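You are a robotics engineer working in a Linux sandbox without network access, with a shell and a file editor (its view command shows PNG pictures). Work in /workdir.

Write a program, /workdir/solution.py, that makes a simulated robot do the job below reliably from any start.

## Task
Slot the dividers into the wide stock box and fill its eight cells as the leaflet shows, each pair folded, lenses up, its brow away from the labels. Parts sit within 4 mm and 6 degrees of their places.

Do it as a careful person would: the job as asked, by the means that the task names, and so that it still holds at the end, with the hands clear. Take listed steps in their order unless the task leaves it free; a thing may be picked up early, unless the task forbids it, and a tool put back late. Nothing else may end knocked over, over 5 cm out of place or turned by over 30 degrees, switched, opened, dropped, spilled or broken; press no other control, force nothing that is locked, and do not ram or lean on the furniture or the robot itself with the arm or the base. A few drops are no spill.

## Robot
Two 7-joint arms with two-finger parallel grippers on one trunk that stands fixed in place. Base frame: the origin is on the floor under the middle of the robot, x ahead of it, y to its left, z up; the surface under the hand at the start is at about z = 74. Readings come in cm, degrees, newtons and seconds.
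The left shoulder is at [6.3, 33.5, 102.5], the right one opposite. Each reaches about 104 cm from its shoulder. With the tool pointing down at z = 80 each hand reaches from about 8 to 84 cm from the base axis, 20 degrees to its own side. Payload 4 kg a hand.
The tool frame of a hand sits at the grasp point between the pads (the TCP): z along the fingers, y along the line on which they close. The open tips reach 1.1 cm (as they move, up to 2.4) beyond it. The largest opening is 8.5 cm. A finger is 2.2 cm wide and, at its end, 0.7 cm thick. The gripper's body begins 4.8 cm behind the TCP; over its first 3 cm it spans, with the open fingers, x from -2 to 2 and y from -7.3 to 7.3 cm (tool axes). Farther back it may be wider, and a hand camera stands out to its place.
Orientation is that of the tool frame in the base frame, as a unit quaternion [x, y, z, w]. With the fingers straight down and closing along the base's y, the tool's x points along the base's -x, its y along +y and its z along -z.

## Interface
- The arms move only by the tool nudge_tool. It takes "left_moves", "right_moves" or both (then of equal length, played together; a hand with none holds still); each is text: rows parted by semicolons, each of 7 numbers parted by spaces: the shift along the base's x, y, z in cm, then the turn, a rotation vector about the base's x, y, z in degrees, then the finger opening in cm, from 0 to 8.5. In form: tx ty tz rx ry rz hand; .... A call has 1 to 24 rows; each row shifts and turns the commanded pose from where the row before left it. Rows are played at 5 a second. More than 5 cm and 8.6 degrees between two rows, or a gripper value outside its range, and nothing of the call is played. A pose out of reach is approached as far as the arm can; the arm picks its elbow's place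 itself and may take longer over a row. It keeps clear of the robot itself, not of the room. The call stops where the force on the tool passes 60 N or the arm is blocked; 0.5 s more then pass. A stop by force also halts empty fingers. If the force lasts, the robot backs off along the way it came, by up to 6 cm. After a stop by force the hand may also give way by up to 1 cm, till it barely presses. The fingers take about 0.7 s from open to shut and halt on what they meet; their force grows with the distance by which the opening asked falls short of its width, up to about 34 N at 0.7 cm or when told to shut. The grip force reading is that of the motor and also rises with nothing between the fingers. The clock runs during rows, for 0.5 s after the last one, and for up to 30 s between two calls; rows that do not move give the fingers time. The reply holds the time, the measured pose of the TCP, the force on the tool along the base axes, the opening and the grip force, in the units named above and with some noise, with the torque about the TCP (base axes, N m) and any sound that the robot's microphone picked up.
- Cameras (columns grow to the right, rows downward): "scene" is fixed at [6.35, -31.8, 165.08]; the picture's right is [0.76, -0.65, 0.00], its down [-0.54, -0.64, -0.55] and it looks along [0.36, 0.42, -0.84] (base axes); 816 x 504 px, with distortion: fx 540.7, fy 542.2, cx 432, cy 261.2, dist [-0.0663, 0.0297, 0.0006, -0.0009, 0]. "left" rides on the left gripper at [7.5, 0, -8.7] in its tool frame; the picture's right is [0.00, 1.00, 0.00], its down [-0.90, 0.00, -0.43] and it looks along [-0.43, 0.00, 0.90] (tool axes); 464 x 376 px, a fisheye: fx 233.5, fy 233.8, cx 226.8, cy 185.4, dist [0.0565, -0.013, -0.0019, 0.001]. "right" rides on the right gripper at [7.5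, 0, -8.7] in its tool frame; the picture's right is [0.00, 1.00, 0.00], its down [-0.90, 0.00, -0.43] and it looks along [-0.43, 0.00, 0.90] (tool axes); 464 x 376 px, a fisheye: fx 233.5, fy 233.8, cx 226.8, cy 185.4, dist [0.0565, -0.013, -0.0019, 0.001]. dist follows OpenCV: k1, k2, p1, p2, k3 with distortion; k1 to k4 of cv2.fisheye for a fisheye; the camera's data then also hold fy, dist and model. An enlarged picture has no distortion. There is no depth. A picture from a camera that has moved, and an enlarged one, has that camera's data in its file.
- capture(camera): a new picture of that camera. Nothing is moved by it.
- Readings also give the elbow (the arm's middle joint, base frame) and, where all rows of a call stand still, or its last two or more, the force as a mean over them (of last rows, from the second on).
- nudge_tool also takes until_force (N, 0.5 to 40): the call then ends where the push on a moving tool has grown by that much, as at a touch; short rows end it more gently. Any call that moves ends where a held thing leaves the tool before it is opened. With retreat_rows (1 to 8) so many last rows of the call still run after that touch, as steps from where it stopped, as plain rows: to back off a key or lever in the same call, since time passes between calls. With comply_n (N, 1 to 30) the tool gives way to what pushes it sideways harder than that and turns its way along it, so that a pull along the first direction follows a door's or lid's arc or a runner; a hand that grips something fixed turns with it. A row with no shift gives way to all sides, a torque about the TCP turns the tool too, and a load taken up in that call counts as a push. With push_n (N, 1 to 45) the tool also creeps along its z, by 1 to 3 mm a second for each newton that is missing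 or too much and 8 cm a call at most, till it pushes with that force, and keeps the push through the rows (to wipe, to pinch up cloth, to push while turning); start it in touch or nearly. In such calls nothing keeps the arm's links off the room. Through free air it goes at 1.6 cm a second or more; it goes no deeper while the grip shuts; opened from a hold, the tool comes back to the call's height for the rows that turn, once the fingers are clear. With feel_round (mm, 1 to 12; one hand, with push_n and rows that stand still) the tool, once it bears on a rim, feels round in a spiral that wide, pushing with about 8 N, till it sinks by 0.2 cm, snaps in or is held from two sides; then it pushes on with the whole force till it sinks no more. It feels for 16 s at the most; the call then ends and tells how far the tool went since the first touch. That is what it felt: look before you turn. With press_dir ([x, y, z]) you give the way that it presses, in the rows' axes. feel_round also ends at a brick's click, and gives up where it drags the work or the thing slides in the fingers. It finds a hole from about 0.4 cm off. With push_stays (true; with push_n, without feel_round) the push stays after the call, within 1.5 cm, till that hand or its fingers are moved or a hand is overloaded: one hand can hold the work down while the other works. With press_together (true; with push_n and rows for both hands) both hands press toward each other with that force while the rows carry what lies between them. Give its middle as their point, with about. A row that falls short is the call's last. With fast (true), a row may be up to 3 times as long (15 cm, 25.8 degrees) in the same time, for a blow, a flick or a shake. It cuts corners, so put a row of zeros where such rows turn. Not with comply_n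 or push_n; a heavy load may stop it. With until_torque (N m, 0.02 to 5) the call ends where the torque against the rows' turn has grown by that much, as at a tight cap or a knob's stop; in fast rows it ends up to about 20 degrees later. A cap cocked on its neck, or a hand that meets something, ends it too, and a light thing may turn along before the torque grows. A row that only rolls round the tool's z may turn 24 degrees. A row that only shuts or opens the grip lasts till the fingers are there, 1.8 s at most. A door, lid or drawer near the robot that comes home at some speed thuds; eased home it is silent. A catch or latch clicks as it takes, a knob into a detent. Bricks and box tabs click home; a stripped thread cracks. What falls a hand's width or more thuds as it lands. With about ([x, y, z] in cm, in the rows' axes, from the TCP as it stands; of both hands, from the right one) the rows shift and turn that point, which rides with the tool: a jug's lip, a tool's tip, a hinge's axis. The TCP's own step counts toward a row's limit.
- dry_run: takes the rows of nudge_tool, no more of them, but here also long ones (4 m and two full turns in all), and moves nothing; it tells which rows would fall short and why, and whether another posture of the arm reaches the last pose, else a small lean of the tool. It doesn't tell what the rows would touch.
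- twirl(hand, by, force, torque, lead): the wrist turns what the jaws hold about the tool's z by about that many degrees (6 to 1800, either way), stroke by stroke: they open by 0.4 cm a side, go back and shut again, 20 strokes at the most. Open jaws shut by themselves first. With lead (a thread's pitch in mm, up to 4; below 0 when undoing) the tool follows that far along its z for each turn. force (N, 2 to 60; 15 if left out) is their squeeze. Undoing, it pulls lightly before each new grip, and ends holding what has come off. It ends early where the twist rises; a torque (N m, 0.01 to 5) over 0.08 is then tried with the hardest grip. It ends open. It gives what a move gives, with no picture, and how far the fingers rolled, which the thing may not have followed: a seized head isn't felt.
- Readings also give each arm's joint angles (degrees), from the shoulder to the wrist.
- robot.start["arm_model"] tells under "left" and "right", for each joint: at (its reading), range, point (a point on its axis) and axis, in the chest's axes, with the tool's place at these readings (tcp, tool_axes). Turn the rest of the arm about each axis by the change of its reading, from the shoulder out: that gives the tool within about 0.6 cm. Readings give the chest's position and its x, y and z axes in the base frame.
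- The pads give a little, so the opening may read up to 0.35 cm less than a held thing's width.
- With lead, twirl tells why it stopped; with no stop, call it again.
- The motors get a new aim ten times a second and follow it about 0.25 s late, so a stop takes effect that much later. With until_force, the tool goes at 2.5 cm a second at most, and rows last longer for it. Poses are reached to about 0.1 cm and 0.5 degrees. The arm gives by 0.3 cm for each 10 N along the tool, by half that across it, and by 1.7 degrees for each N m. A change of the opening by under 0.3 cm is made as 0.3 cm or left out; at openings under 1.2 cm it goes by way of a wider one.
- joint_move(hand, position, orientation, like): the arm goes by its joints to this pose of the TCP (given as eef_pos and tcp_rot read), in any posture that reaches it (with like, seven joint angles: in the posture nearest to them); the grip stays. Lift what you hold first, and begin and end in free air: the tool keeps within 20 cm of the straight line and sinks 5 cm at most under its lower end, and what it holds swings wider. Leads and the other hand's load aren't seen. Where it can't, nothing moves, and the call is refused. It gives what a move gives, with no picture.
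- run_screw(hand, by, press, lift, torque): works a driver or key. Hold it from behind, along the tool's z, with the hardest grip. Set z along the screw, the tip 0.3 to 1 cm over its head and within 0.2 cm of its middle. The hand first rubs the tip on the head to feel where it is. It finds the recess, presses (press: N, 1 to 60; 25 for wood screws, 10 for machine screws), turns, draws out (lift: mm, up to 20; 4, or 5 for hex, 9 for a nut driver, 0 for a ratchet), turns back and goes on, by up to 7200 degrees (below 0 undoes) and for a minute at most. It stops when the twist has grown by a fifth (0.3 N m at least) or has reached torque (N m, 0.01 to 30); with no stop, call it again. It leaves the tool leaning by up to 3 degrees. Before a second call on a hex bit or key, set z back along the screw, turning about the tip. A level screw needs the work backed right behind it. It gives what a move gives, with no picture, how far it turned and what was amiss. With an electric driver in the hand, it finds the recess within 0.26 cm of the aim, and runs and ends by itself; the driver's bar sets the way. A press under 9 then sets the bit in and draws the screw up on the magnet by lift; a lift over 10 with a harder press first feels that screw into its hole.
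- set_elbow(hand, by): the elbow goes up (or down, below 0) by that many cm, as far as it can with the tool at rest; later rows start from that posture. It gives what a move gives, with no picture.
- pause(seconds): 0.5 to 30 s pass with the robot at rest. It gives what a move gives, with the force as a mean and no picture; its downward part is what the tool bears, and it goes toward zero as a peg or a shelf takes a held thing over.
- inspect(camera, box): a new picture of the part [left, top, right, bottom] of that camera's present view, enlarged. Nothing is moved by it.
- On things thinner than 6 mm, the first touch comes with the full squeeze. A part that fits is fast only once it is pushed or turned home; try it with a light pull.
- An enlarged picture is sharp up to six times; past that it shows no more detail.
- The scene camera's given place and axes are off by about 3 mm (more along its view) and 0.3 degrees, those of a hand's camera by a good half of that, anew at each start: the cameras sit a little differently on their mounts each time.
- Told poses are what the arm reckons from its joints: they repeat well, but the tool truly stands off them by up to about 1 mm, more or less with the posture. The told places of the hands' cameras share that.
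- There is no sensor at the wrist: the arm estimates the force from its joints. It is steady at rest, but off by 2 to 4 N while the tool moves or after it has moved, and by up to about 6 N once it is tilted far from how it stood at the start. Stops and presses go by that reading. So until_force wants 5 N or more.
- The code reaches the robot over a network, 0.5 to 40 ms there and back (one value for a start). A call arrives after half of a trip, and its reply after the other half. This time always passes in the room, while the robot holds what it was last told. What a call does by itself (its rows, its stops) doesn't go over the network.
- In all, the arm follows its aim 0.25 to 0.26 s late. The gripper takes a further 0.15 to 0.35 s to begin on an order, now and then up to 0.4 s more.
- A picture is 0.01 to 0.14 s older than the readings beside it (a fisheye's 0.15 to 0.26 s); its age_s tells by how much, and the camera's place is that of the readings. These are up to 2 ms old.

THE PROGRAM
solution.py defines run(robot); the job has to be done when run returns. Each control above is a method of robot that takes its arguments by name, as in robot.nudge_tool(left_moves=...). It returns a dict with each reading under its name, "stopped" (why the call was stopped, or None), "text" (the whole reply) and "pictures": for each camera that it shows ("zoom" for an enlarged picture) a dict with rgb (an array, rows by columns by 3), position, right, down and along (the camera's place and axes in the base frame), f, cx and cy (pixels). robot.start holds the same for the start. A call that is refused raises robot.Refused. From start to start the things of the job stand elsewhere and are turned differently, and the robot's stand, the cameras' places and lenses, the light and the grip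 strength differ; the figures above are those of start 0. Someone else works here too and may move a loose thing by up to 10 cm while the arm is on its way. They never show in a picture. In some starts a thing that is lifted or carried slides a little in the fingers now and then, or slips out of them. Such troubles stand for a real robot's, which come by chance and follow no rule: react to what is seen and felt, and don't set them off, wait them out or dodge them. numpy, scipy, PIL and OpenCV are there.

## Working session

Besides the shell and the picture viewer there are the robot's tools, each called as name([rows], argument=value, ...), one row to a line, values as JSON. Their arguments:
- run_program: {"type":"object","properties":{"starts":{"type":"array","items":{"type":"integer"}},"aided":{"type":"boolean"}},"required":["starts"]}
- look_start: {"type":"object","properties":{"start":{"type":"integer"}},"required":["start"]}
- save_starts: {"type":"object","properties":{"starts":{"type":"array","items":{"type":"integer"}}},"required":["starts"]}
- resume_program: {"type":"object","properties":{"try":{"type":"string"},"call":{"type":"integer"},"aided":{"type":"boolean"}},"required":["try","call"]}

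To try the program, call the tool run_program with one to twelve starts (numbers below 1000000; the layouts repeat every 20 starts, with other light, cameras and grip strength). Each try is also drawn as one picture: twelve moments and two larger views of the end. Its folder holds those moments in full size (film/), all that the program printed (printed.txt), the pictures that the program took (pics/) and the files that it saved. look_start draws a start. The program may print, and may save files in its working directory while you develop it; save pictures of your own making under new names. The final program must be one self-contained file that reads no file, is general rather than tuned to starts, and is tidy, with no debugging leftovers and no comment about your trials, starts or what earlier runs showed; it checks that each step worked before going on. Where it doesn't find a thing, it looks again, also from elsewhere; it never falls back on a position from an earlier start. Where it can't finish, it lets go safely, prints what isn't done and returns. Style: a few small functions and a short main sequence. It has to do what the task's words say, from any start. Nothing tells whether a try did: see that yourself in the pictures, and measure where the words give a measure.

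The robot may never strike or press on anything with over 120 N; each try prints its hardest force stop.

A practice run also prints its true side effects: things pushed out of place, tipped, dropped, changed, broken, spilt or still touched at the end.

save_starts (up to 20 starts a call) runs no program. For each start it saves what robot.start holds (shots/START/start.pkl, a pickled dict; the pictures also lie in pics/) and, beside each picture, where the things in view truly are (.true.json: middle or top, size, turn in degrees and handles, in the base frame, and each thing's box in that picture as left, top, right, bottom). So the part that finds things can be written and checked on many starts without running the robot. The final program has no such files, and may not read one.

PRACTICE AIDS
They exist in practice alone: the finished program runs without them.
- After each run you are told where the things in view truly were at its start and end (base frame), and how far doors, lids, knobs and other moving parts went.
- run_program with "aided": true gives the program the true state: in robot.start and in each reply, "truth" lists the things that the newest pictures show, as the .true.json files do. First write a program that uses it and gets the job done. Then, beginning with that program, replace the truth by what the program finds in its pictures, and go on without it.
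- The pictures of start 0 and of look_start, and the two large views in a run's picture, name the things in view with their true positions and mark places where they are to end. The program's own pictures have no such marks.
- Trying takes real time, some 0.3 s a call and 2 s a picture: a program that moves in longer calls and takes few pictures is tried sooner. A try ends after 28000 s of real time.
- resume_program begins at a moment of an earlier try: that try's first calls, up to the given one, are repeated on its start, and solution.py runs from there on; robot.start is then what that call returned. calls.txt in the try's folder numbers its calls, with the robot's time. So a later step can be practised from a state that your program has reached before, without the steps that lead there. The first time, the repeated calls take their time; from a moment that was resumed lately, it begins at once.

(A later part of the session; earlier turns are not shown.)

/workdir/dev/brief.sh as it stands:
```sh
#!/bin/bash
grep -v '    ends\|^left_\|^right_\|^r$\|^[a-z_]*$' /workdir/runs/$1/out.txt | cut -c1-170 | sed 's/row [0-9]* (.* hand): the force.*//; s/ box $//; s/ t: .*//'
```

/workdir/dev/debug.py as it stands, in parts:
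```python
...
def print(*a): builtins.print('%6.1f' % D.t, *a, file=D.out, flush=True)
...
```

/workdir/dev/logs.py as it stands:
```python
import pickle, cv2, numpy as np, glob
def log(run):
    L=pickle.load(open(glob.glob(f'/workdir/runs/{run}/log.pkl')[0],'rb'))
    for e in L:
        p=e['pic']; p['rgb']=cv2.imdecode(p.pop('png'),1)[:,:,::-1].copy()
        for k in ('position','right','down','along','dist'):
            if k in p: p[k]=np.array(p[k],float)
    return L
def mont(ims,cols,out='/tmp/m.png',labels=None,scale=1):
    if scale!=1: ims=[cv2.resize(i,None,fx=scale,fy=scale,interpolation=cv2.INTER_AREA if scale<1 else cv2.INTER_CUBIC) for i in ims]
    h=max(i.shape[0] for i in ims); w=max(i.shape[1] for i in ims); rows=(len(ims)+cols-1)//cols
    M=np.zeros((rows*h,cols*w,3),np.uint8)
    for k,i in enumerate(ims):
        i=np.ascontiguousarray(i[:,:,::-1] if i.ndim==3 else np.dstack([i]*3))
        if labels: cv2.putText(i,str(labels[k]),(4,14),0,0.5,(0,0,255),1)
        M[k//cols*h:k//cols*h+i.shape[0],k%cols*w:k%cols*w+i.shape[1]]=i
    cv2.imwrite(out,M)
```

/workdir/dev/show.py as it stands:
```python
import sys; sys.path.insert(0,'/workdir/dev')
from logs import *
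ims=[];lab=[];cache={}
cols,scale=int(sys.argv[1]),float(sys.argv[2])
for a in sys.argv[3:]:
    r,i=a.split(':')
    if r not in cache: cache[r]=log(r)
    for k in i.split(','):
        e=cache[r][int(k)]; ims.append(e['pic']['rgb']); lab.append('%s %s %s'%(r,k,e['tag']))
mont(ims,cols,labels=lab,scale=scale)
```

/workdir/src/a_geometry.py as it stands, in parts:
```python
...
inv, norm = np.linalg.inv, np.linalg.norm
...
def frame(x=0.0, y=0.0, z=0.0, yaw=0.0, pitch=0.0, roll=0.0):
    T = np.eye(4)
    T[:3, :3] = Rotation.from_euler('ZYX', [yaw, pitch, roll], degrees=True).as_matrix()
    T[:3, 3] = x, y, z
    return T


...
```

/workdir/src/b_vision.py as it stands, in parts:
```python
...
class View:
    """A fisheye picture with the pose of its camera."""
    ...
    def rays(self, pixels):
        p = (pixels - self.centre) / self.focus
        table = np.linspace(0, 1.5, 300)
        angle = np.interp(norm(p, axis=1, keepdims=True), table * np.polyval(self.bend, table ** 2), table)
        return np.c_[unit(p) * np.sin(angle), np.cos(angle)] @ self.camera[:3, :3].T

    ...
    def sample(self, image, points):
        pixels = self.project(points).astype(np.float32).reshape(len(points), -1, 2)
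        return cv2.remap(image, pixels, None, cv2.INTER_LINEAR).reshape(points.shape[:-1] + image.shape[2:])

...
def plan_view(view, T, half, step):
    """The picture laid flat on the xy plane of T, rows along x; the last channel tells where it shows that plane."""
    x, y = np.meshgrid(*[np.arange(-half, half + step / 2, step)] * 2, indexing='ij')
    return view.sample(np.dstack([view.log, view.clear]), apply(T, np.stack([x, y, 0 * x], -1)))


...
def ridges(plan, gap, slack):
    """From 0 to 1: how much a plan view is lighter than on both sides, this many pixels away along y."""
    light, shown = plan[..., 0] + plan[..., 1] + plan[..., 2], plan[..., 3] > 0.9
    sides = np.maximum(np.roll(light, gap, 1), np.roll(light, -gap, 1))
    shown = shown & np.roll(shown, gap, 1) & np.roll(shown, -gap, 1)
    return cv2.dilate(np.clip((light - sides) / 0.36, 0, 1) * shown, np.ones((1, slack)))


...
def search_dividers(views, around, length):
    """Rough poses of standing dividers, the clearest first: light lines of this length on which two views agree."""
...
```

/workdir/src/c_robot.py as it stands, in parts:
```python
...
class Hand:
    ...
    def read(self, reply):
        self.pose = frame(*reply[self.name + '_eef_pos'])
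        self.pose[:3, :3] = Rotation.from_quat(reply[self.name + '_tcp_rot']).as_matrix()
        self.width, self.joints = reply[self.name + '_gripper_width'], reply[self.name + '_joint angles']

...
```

run_program(starts=[31,37,22,24,23,38], aided=true)

```text
start 31: the program ran to its end; ended at 136 s after 94 calls; force stops 0; side effects: none; picture: runs/017_start31/film.png
truly, at the start (base frame, cm): brown divider middle [58.0, -24.7, 77.0], turned 0.0 degrees; white divider middle [70.1, 13.7, 77.0], turned -90.0 degrees; brown divider middle [58.0, -28.2, 77.0], turned 0.0 degrees; white divider middle [73.2, 13.7, 77.0], turned -90.0 degrees; brown divider middle [58.0, -31.7, 77.0], turned 0.0 degrees; white divider middle [76.3, 13.7, 77.0], turned -90.0 degrees; red sunglasses middle [72.3, -13.1, 76.2], turned -94.0 degrees; yellow sunglasses middle [47.4, 40.5, 76.2], turned -94.0 degrees; green sunglasses middle [55.7, -13.1, 76.2], turned -96.0 degrees; blue sunglasses middle [64.0, 40.5, 76.2], turned -96.0 degrees; red reading glasses middle [82.7, 38.0, 75.3], turned 11.0 degrees; yellow reading glasses middle [64.1, -13.1, 76.2], turned -88.0 degrees; green reading glasses middle [55.8, 40.5, 76.2], turned -88.0 degrees; blue reading glasses middle [47.5, -13.1, 76.2], turned -85.0 degrees; right temple arm middle [56.2, 41.1, 75.7], turned to 87.6 degrees (shut 88.0, open 0.0); right temple arm middle [47.9, -12.5, 75.7], turned to 87.6 degrees (shut 88.0, open 0.0)
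truly, at the end (base frame, cm): brown divider middle [58.0, -24.7, 77.0], turned 0.0 degrees; white divider middle [70.1, 13.7, 77.0], turned -90.0 degrees; brown divider middle [58.0, -28.2, 77.0], turned 0.0 degrees; white divider middle [73.2, 13.7, 77.0], turned -90.0 degrees; brown divider middle [58.0, -31.7, 77.0], turned 0.0 degrees; white divider middle [76.3, 13.7, 77.0], turned -90.0 degrees; red sunglasses middle [72.3, -13.1, 76.2], turned -94.0 degrees; yellow sunglasses middle [47.4, 40.5, 76.2], turned -94.0 degrees; green sunglasses middle [55.7, -13.1, 76.2], turned -96.0 degrees; blue sunglasses middle [64.0, 40.5, 76.2], turned -96.0 degrees; red reading glasses middle [82.7, 38.0, 75.3], turned 11.0 degrees; yellow reading glasses middle [64.1, -13.1, 76.2], turned -88.0 degrees; green reading glasses middle [55.8, 40.5, 76.2], turned -88.0 degrees; blue reading glasses middle [47.5, -13.1, 76.2], turned -85.0 degrees; right temple arm middle [48.2, 41.0, 75.7], turned to 87.6 degrees (shut 88.0, open 0.0); right temple arm middle [47.9, -12.5, 75.7], turned to 87.6 degrees (shut 88.0, open 0.0)
truly, parts that move: right temple arm turns from 88 (shut) to 0 (open) degrees: 87.6 at the start, 87.6 to 87.6 on the way, 87.6 at the end; right temple arm turns from 88 (shut) to 0 (open) degrees: 87.6 at the start, 87.6 to 87.6 on the way, 87.6 at the end; right temple arm turns from 88 (shut) to 0 (open) degrees: 87.6 at the start, 87.6 to 87.6 on the way, 87.6 at the end; left temple arm turns from 85 (shut) to 0 (open) degrees: 85 at the start, 85 to 85 on the way, 85 at the end; right temple arm turns from 88 (shut) to 0 (open) degrees: 87.6 at the start, 87.6 to 87.6 on the way, 87.6 at the end; right temple arm turns from 88 (shut) to 0 (open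) degrees: 87.6 at the start, 87.6 to 87.6 on the way, 87.6 at the end; right temple arm turns from 88 (shut) to 0 (open) degrees: 87.6 at the start, 87.6 to 87.6 on the way, 87.6 at the end; left temple arm turns from 85 (shut) to 0 (open) degrees: 85 at the start, 85 to 85 on the way, 85 at the end

start 37: the program ran to its end; ended at 625 s after 400 calls; force stops 0; side effects: none; picture: runs/017_start37/film.png
truly, at the start (base frame, cm): brown divider middle [48.0, -39.7, 77.0], turned 0.0 degrees; white divider middle [60.1, -1.3, 77.0], turned -90.0 degrees; brown divider middle [48.0, -43.2, 77.0], turned 0.0 degrees; white divider middle [63.2, -1.3, 77.0], turned -90.0 degrees; brown divider middle [48.0, -46.7, 77.0], turned 0.0 degrees; white divider middle [66.3, -1.3, 77.0], turned -90.0 degrees; red sunglasses middle [62.3, -28.1, 76.2], turned -94.0 degrees; yellow sunglasses middle [37.4, 25.5, 76.2], turned -94.0 degrees; green sunglasses middle [45.7, -28.1, 76.2], turned -96.0 degrees; blue sunglasses middle [54.0, 25.5, 76.2], turned -96.0 degrees; red reading glasses middle [71.0, 31.4, 75.5], turned -104.0 degrees; yellow reading glasses middle [54.1, -28.1, 76.2], turned -88.0 degrees; green reading glasses middle [45.8, 25.5, 76.2], turned -88.0 degrees; blue reading glasses middle [37.5, -28.1, 76.2], turned -85.0 degrees; right temple arm middle [46.3, 26.1, 75.7], turned to 87.6 degrees (shut 88.0, open 0.0); left temple arm middle [46.3, 25.1, 75.1], turned to 85.0 degrees (shut 85.0, open 0.0)
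truly, at the end (base frame, cm): brown divider middle [45.0, 14.5, 77.4], turned 0.0 degrees; white divider middle [39.1, -0.4, 77.4], turned -90.0 degrees; brown divider middle [45.0, -0.4, 77.4], turned 0.0 degrees; white divider middle [45.0, -0.4, 77.4], turned -90.0 degrees; brown divider middle [45.0, -15.3, 77.4], turned 0.0 degrees; white divider middle [50.9, -0.4, 77.4], turned -90.0 degrees; red sunglasses middle [36.1, 7.1, 76.6], turned -90.0 degrees; yellow sunglasses middle [42.0, 6.9, 76.6], turned -89.0 degrees; green sunglasses middle [48.0, 6.7, 76.6], turned -90.0 degrees; blue sunglasses middle [53.8, 7.0, 76.6], turned -90.0 degrees; red reading glasses middle [71.7, 33.1, 75.5], turned -102.0 degrees; yellow reading glasses middle [42.0, -7.9, 76.6], turned -89.0 degrees; green reading glasses middle [47.9, -7.8, 76.6], turned -90.0 degrees; blue reading glasses middle [54.1, -7.9, 76.6], turned -90.0 degrees; right temple arm middle [36.9, 7.6, 76.1], turned to 87.6 degrees (shut 88.0, open 0.0); left temple arm middle [42.6, -8.3, 75.5], turned to 85.0 degrees (shut 85.0, open 0.0)
truly, parts that move: right temple arm turns from 88 (shut) to 0 (open) degrees: 87.6 at the start, 87.5 to 87.7 on the way, 87.6 at the end; left temple arm turns from 85 (shut) to 0 (open) degrees: 85 at the start, 84.6 to 85 on the way, 85 at the end; right temple arm turns from 88 (shut) to 0 (open) degrees: 87.6 at the start, 87.6 to 87.6 on the way, 87.6 at the end; right temple arm turns from 88 (shut) to 0 (open) degrees: 87.6 at the start, 87.6 to 87.6 on the way, 87.6 at the end; right temple arm turns from 88 (shut) to 0 (open) degrees: 87.6 at the start, 87.6 to 87.6 on the way, 87.6 at the end; right temple arm turns from 88 (shut) to 0 (open) degrees: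 87.6 at the start, 87.6 to 87.6 on the way, 87.6 at the end; right temple arm turns from 88 (shut) to 0 (open) degrees: 87.6 at the start, 87.6 to 87.6 on the way, 87.6 at the end; left temple arm turns from 85 (shut) to 0 (open) degrees: 85 at the start, 85 to 85 on the way, 85 at the end

start 22: the program ran to its end; ended at 1001 s after 717 calls; force stops 0; side effects: none; picture: runs/017_start22/film.png
truly, at the start (base frame, cm): brown divider middle [38.0, -34.7, 77.0], turned 0.0 degrees; white divider middle [50.1, 3.7, 77.0], turned -90.0 degrees; brown divider middle [38.0, -38.2, 77.0], turned 0.0 degrees; white divider middle [53.2, 3.7, 77.0], turned -90.0 degrees; brown divider middle [38.0, -41.7, 77.0], turned 0.0 degrees; white divider middle [56.3, 3.7, 77.0], turned -90.0 degrees; red sunglasses middle [52.3, -23.1, 76.2], turned -94.0 degrees; yellow sunglasses middle [27.4, 30.5, 76.2], turned -94.0 degrees; green sunglasses middle [35.7, -23.1, 76.2], turned -96.0 degrees; blue sunglasses middle [44.0, 30.5, 76.2], turned -96.0 degrees; red reading glasses middle [52.4, 30.5, 76.2], turned -85.0 degrees; yellow reading glasses middle [44.1, -23.1, 76.2], turned -88.0 degrees; green reading glasses middle [35.8, 30.5, 76.2], turned -88.0 degrees; blue reading glasses middle [27.5, -23.1, 76.2], turned -85.0 degrees; right temple arm middle [44.6, -22.5, 75.7], turned to 87.6 degrees (shut 88.0, open 0.0); left temple arm middle [53.1, -23.6, 75.1], turned to 85.0 degrees (shut 85.0, open 0.0)
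truly, at the end (base frame, cm): brown divider middle [34.9, 19.5, 77.4], turned 0.0 degrees; white divider middle [29.1, 4.6, 77.4], turned -90.0 degrees; brown divider middle [35.0, 4.6, 77.4], turned 0.0 degrees; white divider middle [35.0, 4.7, 77.4], turned -90.0 degrees; brown divider middle [35.1, -10.3, 77.4], turned 0.0 degrees; white divider middle [40.8, 4.7, 77.4], turned -90.0 degrees; red sunglasses middle [26.0, 12.0, 76.6], turned -89.0 degrees; yellow sunglasses middle [31.9, 12.0, 76.6], turned -90.0 degrees; green sunglasses middle [37.7, 12.0, 76.6], turned -90.0 degrees; blue sunglasses middle [43.7, 12.0, 76.6], turned -90.0 degrees; red reading glasses middle [26.2, -2.9, 76.6], turned -90.0 degrees; yellow reading glasses middle [32.1, -2.8, 76.6], turned -89.0 degrees; green reading glasses middle [38.0, -2.8, 76.6], turned -89.0 degrees; blue reading glasses middle [43.9, -2.6, 76.6], turned -90.0 degrees; right temple arm middle [26.7, -2.3, 76.1], turned to 87.6 degrees (shut 88.0, open 0.0); left temple arm middle [26.7, -3.3, 75.5], turned to 85.0 degrees (shut 85.0, open 0.0)
truly, parts that move: right temple arm turns from 88 (shut) to 0 (open) degrees: 87.6 at the start, 87.5 to 87.7 on the way, 87.6 at the end; left temple arm turns from 85 (shut) to 0 (open) degrees: 85 at the start, 84.9 to 85 on the way, 85 at the end; right temple arm turns from 88 (shut) to 0 (open) degrees: 87.6 at the start, 87.6 to 87.6 on the way, 87.6 at the end; right temple arm turns from 88 (shut) to 0 (open) degrees: 87.6 at the start, 87.6 to 87.6 on the way, 87.6 at the end; right temple arm turns from 88 (shut) to 0 (open) degrees: 87.6 at the start, 87.6 to 87.6 on the way, 87.6 at the end; right temple arm turns from 88 (shut) to 0 (open) degrees: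 87.6 at the start, 87.6 to 87.6 on the way, 87.6 at the end; right temple arm turns from 88 (shut) to 0 (open) degrees: 87.6 at the start, 87.6 to 87.6 on the way, 87.6 at the end; right temple arm turns from 88 (shut) to 0 (open) degrees: 87.6 at the start, 87.6 to 87.6 on the way, 87.6 at the end

start 24: the program ran to its end; ended at 30 s after 11 calls; force stops 0; side effects: none; picture: runs/017_start24/film.png
truly, at the start (base frame, cm): brown divider middle [54.9, -39.4, 77.0], turned 12.0 degrees; white divider middle [58.8, 0.7, 77.0], turned -78.0 degrees; brown divider middle [55.7, -42.8, 77.0], turned 12.0 degrees; white divider middle [61.8, 1.3, 77.0], turned -78.0 degrees; brown divider middle [56.4, -46.2, 77.0], turned 12.0 degrees; white divider middle [64.8, 2.0, 77.0], turned -78.0 degrees; red sunglasses middle [66.5, -25.1, 76.2], turned -82.0 degrees; yellow sunglasses middle [31.0, 22.2, 76.2], turned -82.0 degrees; green sunglasses middle [50.3, -28.5, 76.2], turned -84.0 degrees; blue sunglasses middle [47.2, 25.6, 76.2], turned -84.0 degrees; red reading glasses middle [69.5, 32.3, 75.3], turned -138.0 degrees; yellow reading glasses middle [58.4, -26.8, 76.2], turned -76.0 degrees; green reading glasses middle [39.2, 23.9, 76.2], turned -76.0 degrees; blue reading glasses middle [42.2, -30.2, 76.2], turned -73.0 degrees; right temple arm middle [58.8, -26.1, 75.7], turned to 87.6 degrees (shut 88.0, open 0.0); right temple arm middle [42.5, -29.6, 75.7], turned to 87.6 degrees (shut 88.0, open 0.0)
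truly, at the end (base frame, cm): brown divider middle [54.9, -39.4, 77.0], turned 12.0 degrees; white divider middle [58.8, 0.7, 77.0], turned -78.0 degrees; brown divider middle [55.7, -42.8, 77.0], turned 12.0 degrees; white divider middle [61.8, 1.3, 77.0], turned -78.0 degrees; brown divider middle [56.4, -46.2, 77.0], turned 12.0 degrees; white divider middle [64.8, 2.0, 77.0], turned -78.0 degrees; red sunglasses middle [66.5, -25.1, 76.2], turned -82.0 degrees; yellow sunglasses middle [31.0, 22.2, 76.2], turned -82.0 degrees; green sunglasses middle [50.3, -28.5, 76.2], turned -84.0 degrees; blue sunglasses middle [47.2, 25.6, 76.2], turned -84.0 degrees; red reading glasses middle [69.5, 32.3, 75.3], turned -138.0 degrees; yellow reading glasses middle [58.4, -26.8, 76.2], turned -76.0 degrees; green reading glasses middle [39.2, 23.9, 76.2], turned -76.0 degrees; blue reading glasses middle [42.2, -30.2, 76.2], turned -73.0 degrees; right temple arm middle [39.5, 24.6, 75.7], turned to 87.6 degrees (shut 88.0, open 0.0); left temple arm middle [39.8, 23.6, 75.1], turned to 85.0 degrees (shut 85.0, open 0.0)
truly, parts that move: right temple arm turns from 88 (shut) to 0 (open) degrees: 87.6 at the start, 87.6 to 87.6 on the way, 87.6 at the end; right temple arm turns from 88 (shut) to 0 (open) degrees: 87.6 at the start, 87.6 to 87.6 on the way, 87.6 at the end; right temple arm turns from 88 (shut) to 0 (open) degrees: 87.6 at the start, 87.6 to 87.6 on the way, 87.6 at the end; left temple arm turns from 85 (shut) to 0 (open) degrees: 85 at the start, 85 to 85 on the way, 85 at the end

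start 23: the program ran to its end; ended at 937 s after 695 calls; force stops 0; side effects: none; picture: runs/017_start23/film.png
truly, at the start (base frame, cm): brown divider middle [38.0, -39.7, 77.0], turned 0.0 degrees; white divider middle [50.1, -1.3, 77.0], turned -90.0 degrees; brown divider middle [38.0, -43.2, 77.0], turned 0.0 degrees; white divider middle [53.2, -1.3, 77.0], turned -90.0 degrees; brown divider middle [38.0, -46.7, 77.0], turned 0.0 degrees; white divider middle [56.3, -1.3, 77.0], turned -90.0 degrees; red sunglasses middle [52.3, -28.1, 76.2], turned -94.0 degrees; yellow sunglasses middle [27.4, 25.5, 76.2], turned -94.0 degrees; green sunglasses middle [35.7, -28.1, 76.2], turned -96.0 degrees; blue sunglasses middle [44.0, 25.5, 76.2], turned -96.0 degrees; red reading glasses middle [52.4, 25.5, 76.2], turned -85.0 degrees; yellow reading glasses middle [44.1, -28.1, 76.2], turned -88.0 degrees; green reading glasses middle [35.8, 25.5, 76.2], turned -88.0 degrees; blue reading glasses middle [27.5, -28.1, 76.2], turned -85.0 degrees; right temple arm middle [44.6, -27.5, 75.7], turned to 87.6 degrees (shut 88.0, open 0.0); left temple arm middle [44.6, -28.5, 75.1], turned to 85.0 degrees (shut 85.0, open 0.0)
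truly, at the end (base frame, cm): brown divider middle [35.2, 13.7, 77.4], turned 1.0 degrees; white divider middle [41.3, -1.1, 77.4], turned -89.0 degrees; brown divider middle [35.4, -1.2, 77.4], turned 1.0 degrees; white divider middle [35.4, -1.2, 77.4], turned -89.0 degrees; brown divider middle [35.6, -16.1, 77.4], turned 1.0 degrees; white divider middle [29.5, -1.2, 77.4], turned -89.0 degrees; red sunglasses middle [26.6, 6.1, 76.6], turned -90.0 degrees; yellow sunglasses middle [32.2, 6.2, 76.6], turned -90.0 degrees; green sunglasses middle [38.1, 6.3, 76.6], turned -90.0 degrees; blue sunglasses middle [44.3, 6.2, 76.6], turned -89.0 degrees; red reading glasses middle [26.7, -8.8, 76.6], turned -89.0 degrees; yellow reading glasses middle [32.5, -8.8, 76.6], turned -90.0 degrees; green reading glasses middle [38.5, -8.6, 76.6], turned -89.0 degrees; blue reading glasses middle [44.3, -8.5, 76.6], turned -90.0 degrees; right temple arm middle [38.9, 6.8, 76.1], turned to 87.6 degrees (shut 88.0, open 0.0); left temple arm middle [39.0, -9.0, 75.5], turned to 85.0 degrees (shut 85.0, open 0.0)
truly, parts that move: right temple arm turns from 88 (shut) to 0 (open) degrees: 87.6 at the start, 87.5 to 87.7 on the way, 87.6 at the end; left temple arm turns from 85 (shut) to 0 (open) degrees: 85 at the start, 84.9 to 85 on the way, 85 at the end; right temple arm turns from 88 (shut) to 0 (open) degrees: 87.6 at the start, 87.6 to 87.6 on the way, 87.6 at the end; right temple arm turns from 88 (shut) to 0 (open) degrees: 87.6 at the start, 87.6 to 87.6 on the way, 87.6 at the end; right temple arm turns from 88 (shut) to 0 (open) degrees: 87.6 at the start, 87.6 to 87.6 on the way, 87.6 at the end; right temple arm turns from 88 (shut) to 0 (open) degrees: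 87.6 at the start, 87.6 to 87.6 on the way, 87.6 at the end; right temple arm turns from 88 (shut) to 0 (open) degrees: 87.6 at the start, 87.6 to 87.6 on the way, 87.6 at the end; right temple arm turns from 88 (shut) to 0 (open) degrees: 87.6 at the start, 87.6 to 87.6 on the way, 87.6 at the end

start 38: the program ran to its end; ended at 1002 s after 602 calls; force stops 0; side effects: none; picture: runs/017_start38/film.png
truly, at the start (base frame, cm): brown divider middle [43.0, -29.7, 77.0], turned 0.0 degrees; white divider middle [55.1, 8.7, 77.0], turned -90.0 degrees; brown divider middle [43.0, -33.2, 77.0], turned 0.0 degrees; white divider middle [58.2, 8.7, 77.0], turned -90.0 degrees; brown divider middle [43.0, -36.7, 77.0], turned 0.0 degrees; white divider middle [61.3, 8.7, 77.0], turned -90.0 degrees; red sunglasses middle [57.3, -18.1, 76.2], turned -94.0 degrees; yellow sunglasses middle [32.4, 35.5, 76.2], turned -94.0 degrees; green sunglasses middle [40.7, -18.1, 76.2], turned -96.0 degrees; blue sunglasses middle [49.0, 35.5, 76.2], turned -96.0 degrees; red reading glasses middle [65.9, 36.5, 75.6], turned -130.0 degrees; yellow reading glasses middle [49.1, -18.1, 76.2], turned -88.0 degrees; green reading glasses middle [40.8, 35.5, 76.2], turned -88.0 degrees; blue reading glasses middle [32.5, -18.1, 76.2], turned -85.0 degrees; right temple arm middle [41.3, 36.1, 75.7], turned to 87.6 degrees (shut 88.0, open 0.0); left temple arm middle [41.3, 35.1, 75.1], turned to 85.0 degrees (shut 85.0, open 0.0)
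truly, at the end (base frame, cm): brown divider middle [40.3, 23.8, 77.4], turned 0.0 degrees; white divider middle [34.2, 9.0, 77.4], turned -90.0 degrees; brown divider middle [40.1, 8.9, 77.4], turned 0.0 degrees; white divider middle [40.1, 9.0, 77.4], turned -90.0 degrees; brown divider middle [39.9, -5.9, 77.4], turned 0.0 degrees; white divider middle [46.0, 8.9, 77.4], turned -91.0 degrees; red sunglasses middle [31.3, 16.5, 76.6], turned -90.0 degrees; yellow sunglasses middle [37.0, 16.2, 76.6], turned -92.0 degrees; green sunglasses middle [42.9, 16.4, 76.6], turned -91.0 degrees; blue sunglasses middle [48.9, 16.1, 76.6], turned -92.0 degrees; red reading glasses middle [65.9, 36.5, 75.7], turned -133.0 degrees; yellow reading glasses middle [37.0, 1.6, 76.6], turned -91.0 degrees; green reading glasses middle [41.1, 35.1, 76.2], turned -90.0 degrees; blue reading glasses middle [48.9, 1.4, 76.6], turned -90.0 degrees; right temple arm middle [66.6, 36.5, 75.0], turned to 87.6 degrees (shut 88.0, open 0.0); left temple arm middle [65.8, 35.8, 74.5], turned to 85.0 degrees (shut 85.0, open 0.0)
truly, parts that move: right temple arm turns from 88 (shut) to 0 (open) degrees: 87.6 at the start, 87.4 to 87.7 on the way, 87.6 at the end; left temple arm turns from 85 (shut) to 0 (open) degrees: 85 at the start, 84.6 to 85 on the way, 85 at the end; right temple arm turns from 88 (shut) to 0 (open) degrees: 87.6 at the start, 87.6 to 87.6 on the way, 87.6 at the end; right temple arm turns from 88 (shut) to 0 (open) degrees: 87.6 at the start, 87.6 to 87.6 on the way, 87.6 at the end; right temple arm turns from 88 (shut) to 0 (open) degrees: 87.6 at the start, 87.6 to 87.6 on the way, 87.6 at the end; right temple arm turns from 88 (shut) to 0 (open) degrees: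 87.6 at the start, 87.6 to 87.6 on the way, 87.6 at the end; right temple arm turns from 88 (shut) to 0 (open) degrees: 87.6 at the start, 87.6 to 87.6 on the way, 87.6 at the end; left temple arm turns from 85 (shut) to 0 (open) degrees: 85 at the start, 85 to 85 on the way, 85 at the end
```

```bash
cd /workdir; for s in 24 31; do echo "#### $s"; dev/brief.sh 017_start$s | head -40; done; echo '#### 23'; dev/brief.sh 017_start23 | grep -v "confirm\|held" | head -150
```

```text
#### 24
  20.6     joint_move right [6 8 -24 102 10 62 -34] -> [6 8 -24 102 10 62 -34]
  24.7 box [44.57 -2.50 78.29] 11.9 
  26.7     box support 0.79 calibrate 3
  26.7 The box is not finished: the right camera does not confirm the box.
  30.2 real 40 cpu 1 calls 11 pics 4 elbow 43
#### 31
  24.4 box [55.51 13.82 78.25] -0.1 
  33.9 calibrated [55.52 13.73 78.35] -0.0 [0.02 0.03 -0.05 -0.00]
  55.3 survey 10
  55.3 == brown divider left call 35
  55.3 left brown divider: no hand reaches both it and its place
  64.1 left brown divider: no hand reaches both it and its place
  65.1 left brown divider: no hand reaches both it and its place
  91.1 survey 10
  91.1 left brown divider: no hand reaches both it and its place
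  97.9 left brown divider: no hand reaches both it and its place
  99.0 left brown divider: no hand reaches both it and its place
 126.3 survey 10
 126.3 left brown divider: no hand reaches both it and its place
 133.2 The box is not finished: the left brown divider is not in its place.
 136.4 real 203 cpu 18 calls 94 pics 43 elbow 32
#### 23
  24.4 box [35.50 -1.39 77.85] -0.1 
  26.3     box support 0.69 calibrate 2
  32.5 calibrated [35.58 -1.10 78.19] 0.2 [0.08 0.20 -0.21 0.22]
  53.8 survey 10
  53.8 == brown divider left call 35
  53.8   plan right yaw 0 grasp [2.79 0.00 0.39]
  64.7   divider at [2.32 -38.70 0.70] yaw 0.0 pitch 0.0 from rough [-0.18 0.00 -0.00] err [0.02 0.02 0.21] true top 79.1 tilt 0
  66.0     set_elbow right [-81 15 -58 138 -14 28 35] -> [-73 12 -48 138 -21 29 43]
  84.3   plan right yaw 0 grasp [-0.62 0.00 0.32]
  87.6     box support 0.75 locate_divider 20
  87.6   divider at [0.00 15.15 1.15] yaw 0.2 pitch 0.0 from rough [0.00 0.25 0.05] err [-0.15 0.04 0.16] true top 79.5 tilt 0
  87.6 == brown divider middle call 54
  87.6   plan right yaw 0 grasp [-0.21 0.00 0.39]
  93.7   divider at [2.57 -41.96 0.70] yaw -0.0 pitch 0.0 from rough [-0.22 0.08 0.00] err [-0.15 0.05 0.21] true top 79.1 tilt 0
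  94.6     set_elbow right [-58 8 -34 138 -3 23 28] -> [-58 8 -34 138 -3 23 28]
 108.6     feel left 0.26 w 0.31
 112.3   plan right yaw 0 grasp [-0.62 0.00 0.32]
 113.9     box support 0.77 locate_divider 24
 115.5     box support 0.80 locate_divider 25
 115.5   divider at [-0.00 -0.14 1.37] yaw -0.1 pitch 0.1 from rough [-0.00 -0.14 0.27] err [-0.32 0.05 -0.01] true top 79.5 tilt 0 box [0.32 0.08 -0.26 0.19]
 115.5 == brown divider right call 73
 115.5   plan right yaw 0 grasp [-0.21 0.00 0.39]
 122.1     set_elbow right [-72 12 -42 135 0 24 32] -> [-72 12 -42 135 0 24 32]
 126.5   divider at [2.21 -45.43 0.70] yaw -0.5 pitch 0.0 from rough [-0.30 0.19 -0.05] err [-0.08 0.03 0.26] true top 79.1 tilt 0
 127.4     set_elbow right [-69 13 -39 136 3 21 29] -> [-69 13 -39 136 3 22 29]
 144.0   plan right yaw 0 grasp [-0.21 0.00 0.39]
 145.6     set_elbow right [8 18 -30 124 20 37 -52] -> [26 16 -9 125 9 36 -41]
 149.4     set_elbow right [-38 16 -35 128 -28 45 25] -> [-13 13 -6 129 -36 50 35]
 152.0     box support 0.75 locate_divider 32
 152.0   divider at [-0.00 -15.16 1.49] yaw -0.4 pitch -0.2 from rough [0.00 -0.26 0.39] err [-0.30 0.00 -0.14] true top 79.5 tilt 0
 152.0 == white divider near call 99
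 152.0   plan right yaw 0 grasp [2.08 0.00 0.32]
 162.6   divider at [21.61 -0.16 -0.50] yaw 89.3 pitch 0.1 from rough [0.04 -0.61 -1.20] err [-0.10 0.87 1.44] true top 79.1 tilt 0
 164.6     set_elbow right [-3 48 -44 80 23 56 51] -> [14 41 -10 81 -8 54 73]
 166.4     SHORT right [57.42 0.95 81.82] [57.18 0.87 80.97] [22 50 -9 76 -8 48 67] [58 27 62 48]
 166.4 near white divider: the right hand was stopped on its way
 167.9     SHORT right [57.11 -0.16 88.83] [57.40 -0.05 89.69] [21 44 -9 74 -8 56 66] [60 27 63 58]
 171.0   plan right yaw 0 grasp [2.08 0.00 0.32]
 172.3     set_elbow right [101 22 52 116 -10 42 -44] -> [95 20 44 116 -4 41 -50]
 177.8   divider at [21.70 -4.77 2.83] yaw 89.6 pitch -2.6 from rough [-4.96 -0.07 3.36] err [4.77 0.95 -2.15] true top 79.1 tilt 0
 181.8     stop call 115 right [57.21, -4.14, 81.85] F [1.0, -0.8, 1.4] w 1.43 
 181.8     feel left 0.41 w 1.43
 184.9 near white divider: the fingers did not close on it
 189.8   plan right yaw 0 grasp [2.08 0.00 0.32]
 191.3     set_elbow right [93 19 40 116 -1 41 -54] -> [80 17 23 116 8 41 -64]
 195.0     box support 0.62 locate_divider 39
 198.0     set_elbow right [-2 41 -31 80 7 57 65] -> [2 40 -23 81 1 57 70]
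 199.9     box support 0.56 locate_divider 41
 199.9     box support 0.74 locate_divider 41
 199.9     box support 0.75 locate_divider 41
 199.9     box support 0.66 locate_divider 41
 204.1     box support 0.72 locate_divider 43
 206.0 near white divider: it does not stand where it was
 209.3   plan left yaw 180 grasp [-2.82 0.00 0.32]
 209.3 near white divider: it does not stand where it was
 217.6     set_elbow left [26 8 46 112 -7 62 24] -> [26 8 46 112 -7 62 24]
 219.6     set_elbow left [26 5 45 126 -4 52 22] -> [26 5 45 126 -4 52 22]
 221.8     set_elbow left [20 11 41 125 -20 35 35] -> [20 11 41 125 -20 35 35]
 224.6     set_elbow left [53 12 40 124 -8 33 -9] -> [53 12 40 124 -8 33 -9]
 226.7     box support 0.78 survey 51
 233.6     set_elbow right [32 12 61 111 -12 63 34] -> [9 8 31 111 -5 62 25]
 239.5 survey 10
 239.5   plan right yaw 0 grasp [2.08 0.00 0.32]
 257.0     set_elbow right [86 30 41 107 -13 21 51] -> [65 26 10 106 30 23 12]
 258.8 near white divider: it does not stand where it was
 262.1   plan right yaw 0 grasp [2.08 0.00 0.32]
 275.0   divider at [20.91 0.36 0.70] yaw 90.0 pitch 0.0 from rough [0.08 0.25 0.07] err [-0.12 0.01 0.05] true top 79.1 tilt 0
 291.7   plan right yaw 0 grasp [-2.82 0.00 0.32]
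 296.1   divider at [-5.86 0.21 1.13] yaw 89.9 pitch -0.4 from rough [-0.00 0.00 0.05] err [-0.25 0.04 -0.07] true top 79.5 tilt 0 box [0.00 0.08 0.04 0.41]
 296.1 == white divider middle call 206
 296.1   plan right yaw 0 grasp [-2.82 0.00 0.32]
 307.2 middle white divider: it does not stand where it was
 315.6     set_elbow left [43 12 67 113 -12 63 29] -> [26 8 45 112 -7 62 22]
 325.7     box support 0.73 survey 84
 331.9     set_elbow right [39 16 72 111 -16 65 40] -> [36 14 67 111 -14 64 37]
 334.3     set_elbow right [60 4 63 127 -5 52 7] -> [60 4 63 127 -5 52 7]
 337.2     set_elbow right [50 13 58 126 -22 35 23] -> [32 10 35 126 -11 33 11]
 340.2 survey 10
 340.2   plan right yaw 0 grasp [-2.82 0.00 0.32]
 358.7     set_elbow right [81 32 41 103 -21 22 61] -> [64 28 14 102 19 22 25]
 360.5 middle white divider: it does not stand where it was
 367.8     set_elbow left [31 9 51 112 -8 62 23] -> [31 9 51 112 -8 62 23]
 372.0     set_elbow left [33 0 53 135 -10 32 28] -> [33 0 53 135 -10 32 28]
 374.8     set_elbow left [24 22 48 114 -32 42 42] -> [18 20 39 114 -27 40 36]
 377.7     set_elbow left [40 20 40 114 -19 38 11] -> [28 18 25 114 -10 37 2]
 386.2     set_elbow right [37 13 67 111 -14 64 36] -> [28 11 54 111 -9 63 31]
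 392.7 survey 10
 392.7   plan right yaw 0 grasp [-2.82 0.00 0.32]
 409.0 middle white divider: it does not stand where it was
 416.5     set_elbow left [29 9 49 112 -8 62 23] -> [29 9 49 112 -7 62 23]
 420.8     set_elbow left [31 -8 50 140 2 32 17] -> [31 -8 50 140 2 32 17]
 423.9     set_elbow left [24 16 46 120 -27 38 40] -> [9 14 27 120 -17 35 29]
 433.7     set_elbow right [38 15 71 111 -16 65 39] -> [32 12 62 111 -12 64 34]
 440.8 survey 10
 440.8   plan right yaw 0 grasp [-2.82 0.00 0.32]
 452.1     set_elbow right [3 41 -31 86 9 51 58] -> [21 37 -1 87 -16 52 78]
 459.2   divider at [17.74 0.13 0.70] yaw 89.5 pitch 0.0 from rough [0.02 0.20 -0.07] err [-0.00 0.08 0.17] true top 79.1 tilt 0
 475.6   plan right yaw 0 grasp [-2.82 0.00 0.32]
 478.8   divider at [0.01 -0.14 1.17] yaw 90.4 pitch -0.5 from rough [0.00 0.06 0.17] err [0.11 -0.02 -0.05] true top 79.5 tilt 0 box [-0.03 0.02 -0.02 -0.44]
 478.8 == white divider far call 355
 483.5     set_elbow left [32 9 53 113 -8 62 23] -> [32 9 52 113 -8 62 23]
 487.4     set_elbow left [39 -4 57 138 -0 32 19] -> [39 -4 57 138 -0 32 18]
 490.3     set_elbow left [26 20 49 117 -31 40 41] -> [16 17 36 117 -23 38 34]
 505.2 survey 10
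 505.2   plan right yaw 0 grasp [-2.82 0.00 0.32]
 516.5     set_elbow right [2 38 -34 92 11 48 55] -> [16 34 -11 93 -9 48 72]
 523.8 far white divider: it does not stand where it was
 532.5     set_elbow left [40 11 63 113 -11 63 28] -> [10 7 26 112 -3 62 18]
 543.4     box support 0.78 survey 155
 548.2     set_elbow right [38 14 68 112 -14 64 36] -> [27 10 54 111 -9 63 30]
 550.6     set_elbow right [43 -0 43 136 -0 30 0] -> [43 -0 43 136 -0 31 1]
 555.1 survey 10
 555.1   plan right yaw 0 grasp [-2.82 0.00 0.32]
 560.0     set_elbow right [12 4 40 132 -17 33 41] -> [12 4 40 132 -17 34 42]
 573.3 far white divider: it does not stand where it was
 580.8     set_elbow left [35 9 56 112 -8 62 24] -> [35 9 55 112 -8 62 24]
 585.0     set_elbow left [28 -5 47 139 -1 32 19] -> [28 -5 47 139 -1 31 19]
 587.8     set_elbow left [25 18 49 118 -30 40 41] -> [17 16 37 118 -23 37 35]
 597.9     set_elbow right [38 14 69 112 -15 64 38] -> [32 11 60 111 -11 63 33]
 604.4 survey 10
 604.4   plan right yaw 0 grasp [-2.82 0.00 0.32]
 620.5 far white divider: it does not stand where it was
 629.6     set_elbow left [40 11 62 112 -11 63 27] -> [-2 7 13 111 -2 62 16]
 645.7     set_elbow right [36 13 65 111 -13 64 35] -> [23 10 48 111 -8 63 29]
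 651.8 survey 10
 651.8   plan right yaw 0 grasp [-2.82 0.00 0.32]
 668.5   divider at [14.82 0.14 0.71] yaw 89.3 pitch 0.1 from rough [-0.09 0.15 -0.02] err [-0.02 0.10 0.02] true top 79.1 tilt 0 box [-0.02 -0.04 -0.02 -0.53]
 681.3     feel left 0.16 w 0.28
 684.4   plan right yaw 0 grasp [-2.82 0.00 0.32]
 687.4   divider at [5.93 0.04 1.31] yaw 90.1 pitch -0.1 from rough [-0.00 0.01 0.21] err [0.07 -0.03 -0.22] true top 79.5 tilt 0 box [-0.07 -0.05 0.01 -0.53]
 687.4 == blue sunglasses call 525
 694.0     set_elbow left [29 8 49 113 -7 62 23] -> [29 8 49 113 -7 62 22]
 695.7   located score 0.92 to cell [0.09 19.50 -1.94 -0.64 -0.60 -6.70] err [0.05 0.07 0.03 -0.25] tilt 4/5
 695.7   plan left grasp [-1.30 3.40 0.44] axis [0.00 0.13 -0.99] flip False place None
 698.4 blue sunglasses: it has moved
 701.1     set_elbow left [47 25 40 114 -7 46 1] -> [42 24 32 114 -2 46 -5]
 707.2   located score 0.92 to cell [2.67 18.05 -1.72 -0.65 -0.33 -3.09] err [0.03 0.12 0.09 -0.37] tilt 4/5
 707.2   plan left grasp [-1.30 3.39 0.64] axis [0.00 0.05 -1.00] flip False place None
 716.8     box support 0.78 set_pair_down 210
 725.5   located score 0.90 to cell [0.08 -0.21 0.09 0.12 -0.08 -0.11] err [-0.01 0.08 -0.01 -0.35] tilt 5/5 box [0.06 0.03 -0.08 -0.24]
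 725.5 == green sunglasses call 553
 732.2   located score 0.93 to cell [-2.99 -34.19 2.66 -0.41 -0.61 -6.58] err [0.07 -0.01 0.25 0.16] tilt 4/5
 732.2   plan right grasp [-1.30 3.40 0.44] axis [0.00 0.13 -0.99] flip False place None
 746.7     stop call 566 right [36.97, 9.38, 78.67] F [3.0, 0.5, 2.6] w 5.01 
 746.7     feel left 0.44 w 5.01
 751.1   located score 0.90 to cell [-0.21 -0.04 0.28 -0.10 -0.14 -0.31] err [-0.02 0.07 0.29 0.45] tilt 4/5 box [0.04 0.04 0.01 -0.23]
 751.1 == yellow sunglasses call 570
 758.2     set_elbow left [30 8 50 113 -7 62 24] -> [30 8 50 113 -7 62 23]
 760.1   located score 0.93 to cell [-4.75 19.24 -2.04 -1.34 -0.49 -4.42] err [-0.02 0.04 -0.08 0.33] tilt 3/5
 760.1   plan left grasp [-1.24 3.37 0.67] axis [-0.26 0.13 -0.96] flip False place None
```

```bash
cd /workdir; python dev/show.py 3 1 017_start24:2,3 017_start23:33,34,35,36
```

```text
(no output)
```

View /tmp/m.png

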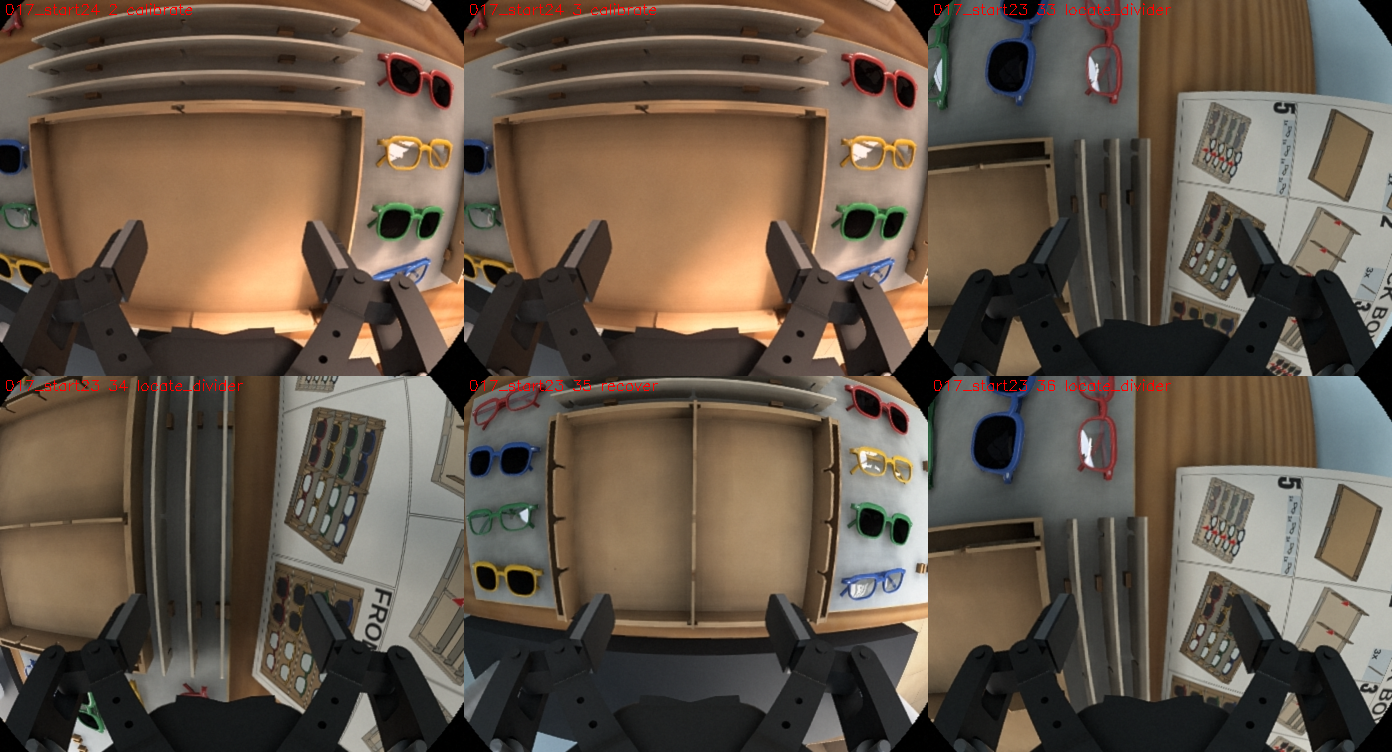

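```bash
cd /workdir; cat > dev/t26.py <<'EOF'
import sys; sys.path.insert(0,'/workdir/dev'); sys.path.insert(0,'/workdir')
from logs import *
exec(open('/workdir/src/a_geometry.py').read()); exec(open('/workdir/src/b_vision.py').read())
np.set_printoptions(precision=2,suppress=True,linewidth=200)
L=log(sys.argv[1])
S=[e for e in L if e['tag']=='survey'][:10]
views=[View(e['pic'],e['tool']@e['mount']) for e in S]; box=S[-1]['box']
around=box@frame(z=0.7,yaw=90)
print([ (inv(box)@T)[:2,3].round(2) for T in search_dividers(views,around,32.9)])
ims=[]
for v in views:
    p=plan_view(v,around@frame(0,-17.7),20,0.1); r=ridges(p,4,3)
    ims.append(np.hstack([np.clip(np.exp(p[:,130:270,:3])-8,0,255),np.dstack([r[:,130:270]*255]*3)]).astype(np.uint8))
mont(ims,5)
EOF
python dev/t26.py 017_start23
```

```text
[array([11.9, -0. ]), array([-11.8,   4.4]), array([20.9, -0.5])]
```

View /tmp/m.png

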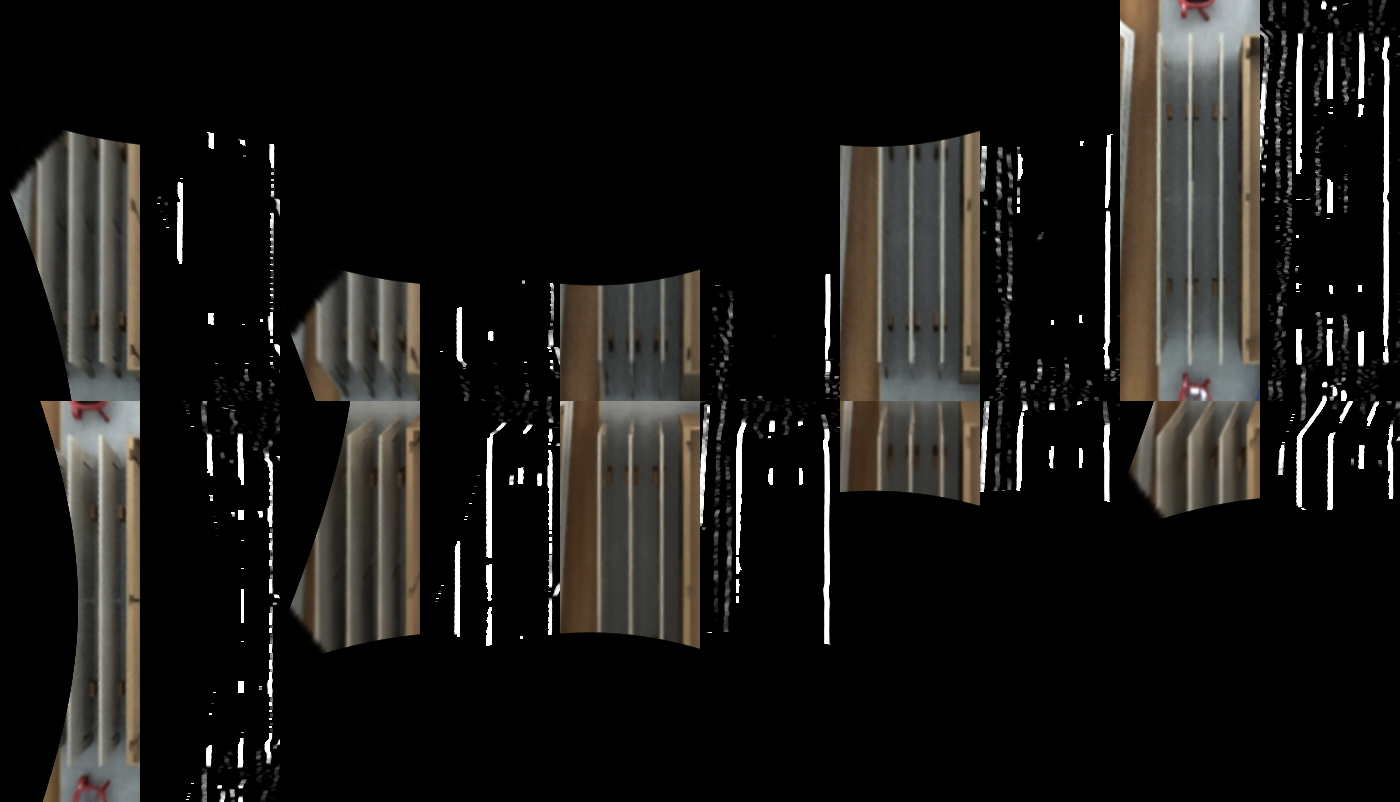

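```bash
cd /workdir; cat > dev/t27.py <<'EOF'
import sys; sys.path.insert(0,'/workdir/dev'); sys.path.insert(0,'/workdir')
from logs import *
exec(open('/workdir/src/a_geometry.py').read()); exec(open('/workdir/src/b_vision.py').read())
acc={}
for run in ('017_start37','017_start38','017_start23'):
  for e in log(run):
    w=e['width']; k=8.5 if w>8 else 5.7 if abs(w-5.7)<.2 else 5.0 if abs(w-4.95)<.2 else .3 if w<.5 else None
    if k is None: continue
    v=View(e['pic'],inv(e['tool'])@e['tool']@e['mount'])
    # resample into an ideal camera
    I=View(dict(e['pic'],f=233.5,fy=233.5,cx=232,cy=188),np.array([[0,-.9011,-.4336,7.5],[1,0,0,0],[0,-.4336,.9011,-8.7],[0,0,0,1.]]))
    px=np.stack(np.meshgrid(np.arange(464.),np.arange(376.)),-1).reshape(-1,2); r=I.rays(px)
    P=(I.eye+r*11).reshape(376,464,3)
    acc.setdefault(k,[]).append(v.sample(v.log,P).mean(2).astype(np.float16))
ims=[]
for k in sorted(acc):
    m=np.percentile(np.array(acc[k][:150]),85,axis=0); print(k,len(acc[k]))
    ims.append(np.clip((m[170:]-2.5)*85,0,255).astype(np.uint8))
pickle.dump((sorted(acc),ims,I.camera),open('/tmp/sil.pkl','wb'))
mont(ims,2,scale=1.5)
EOF
python dev/t27.py
```

```text
0.3 20
5.0 21
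5.7 70
8.5 439
```

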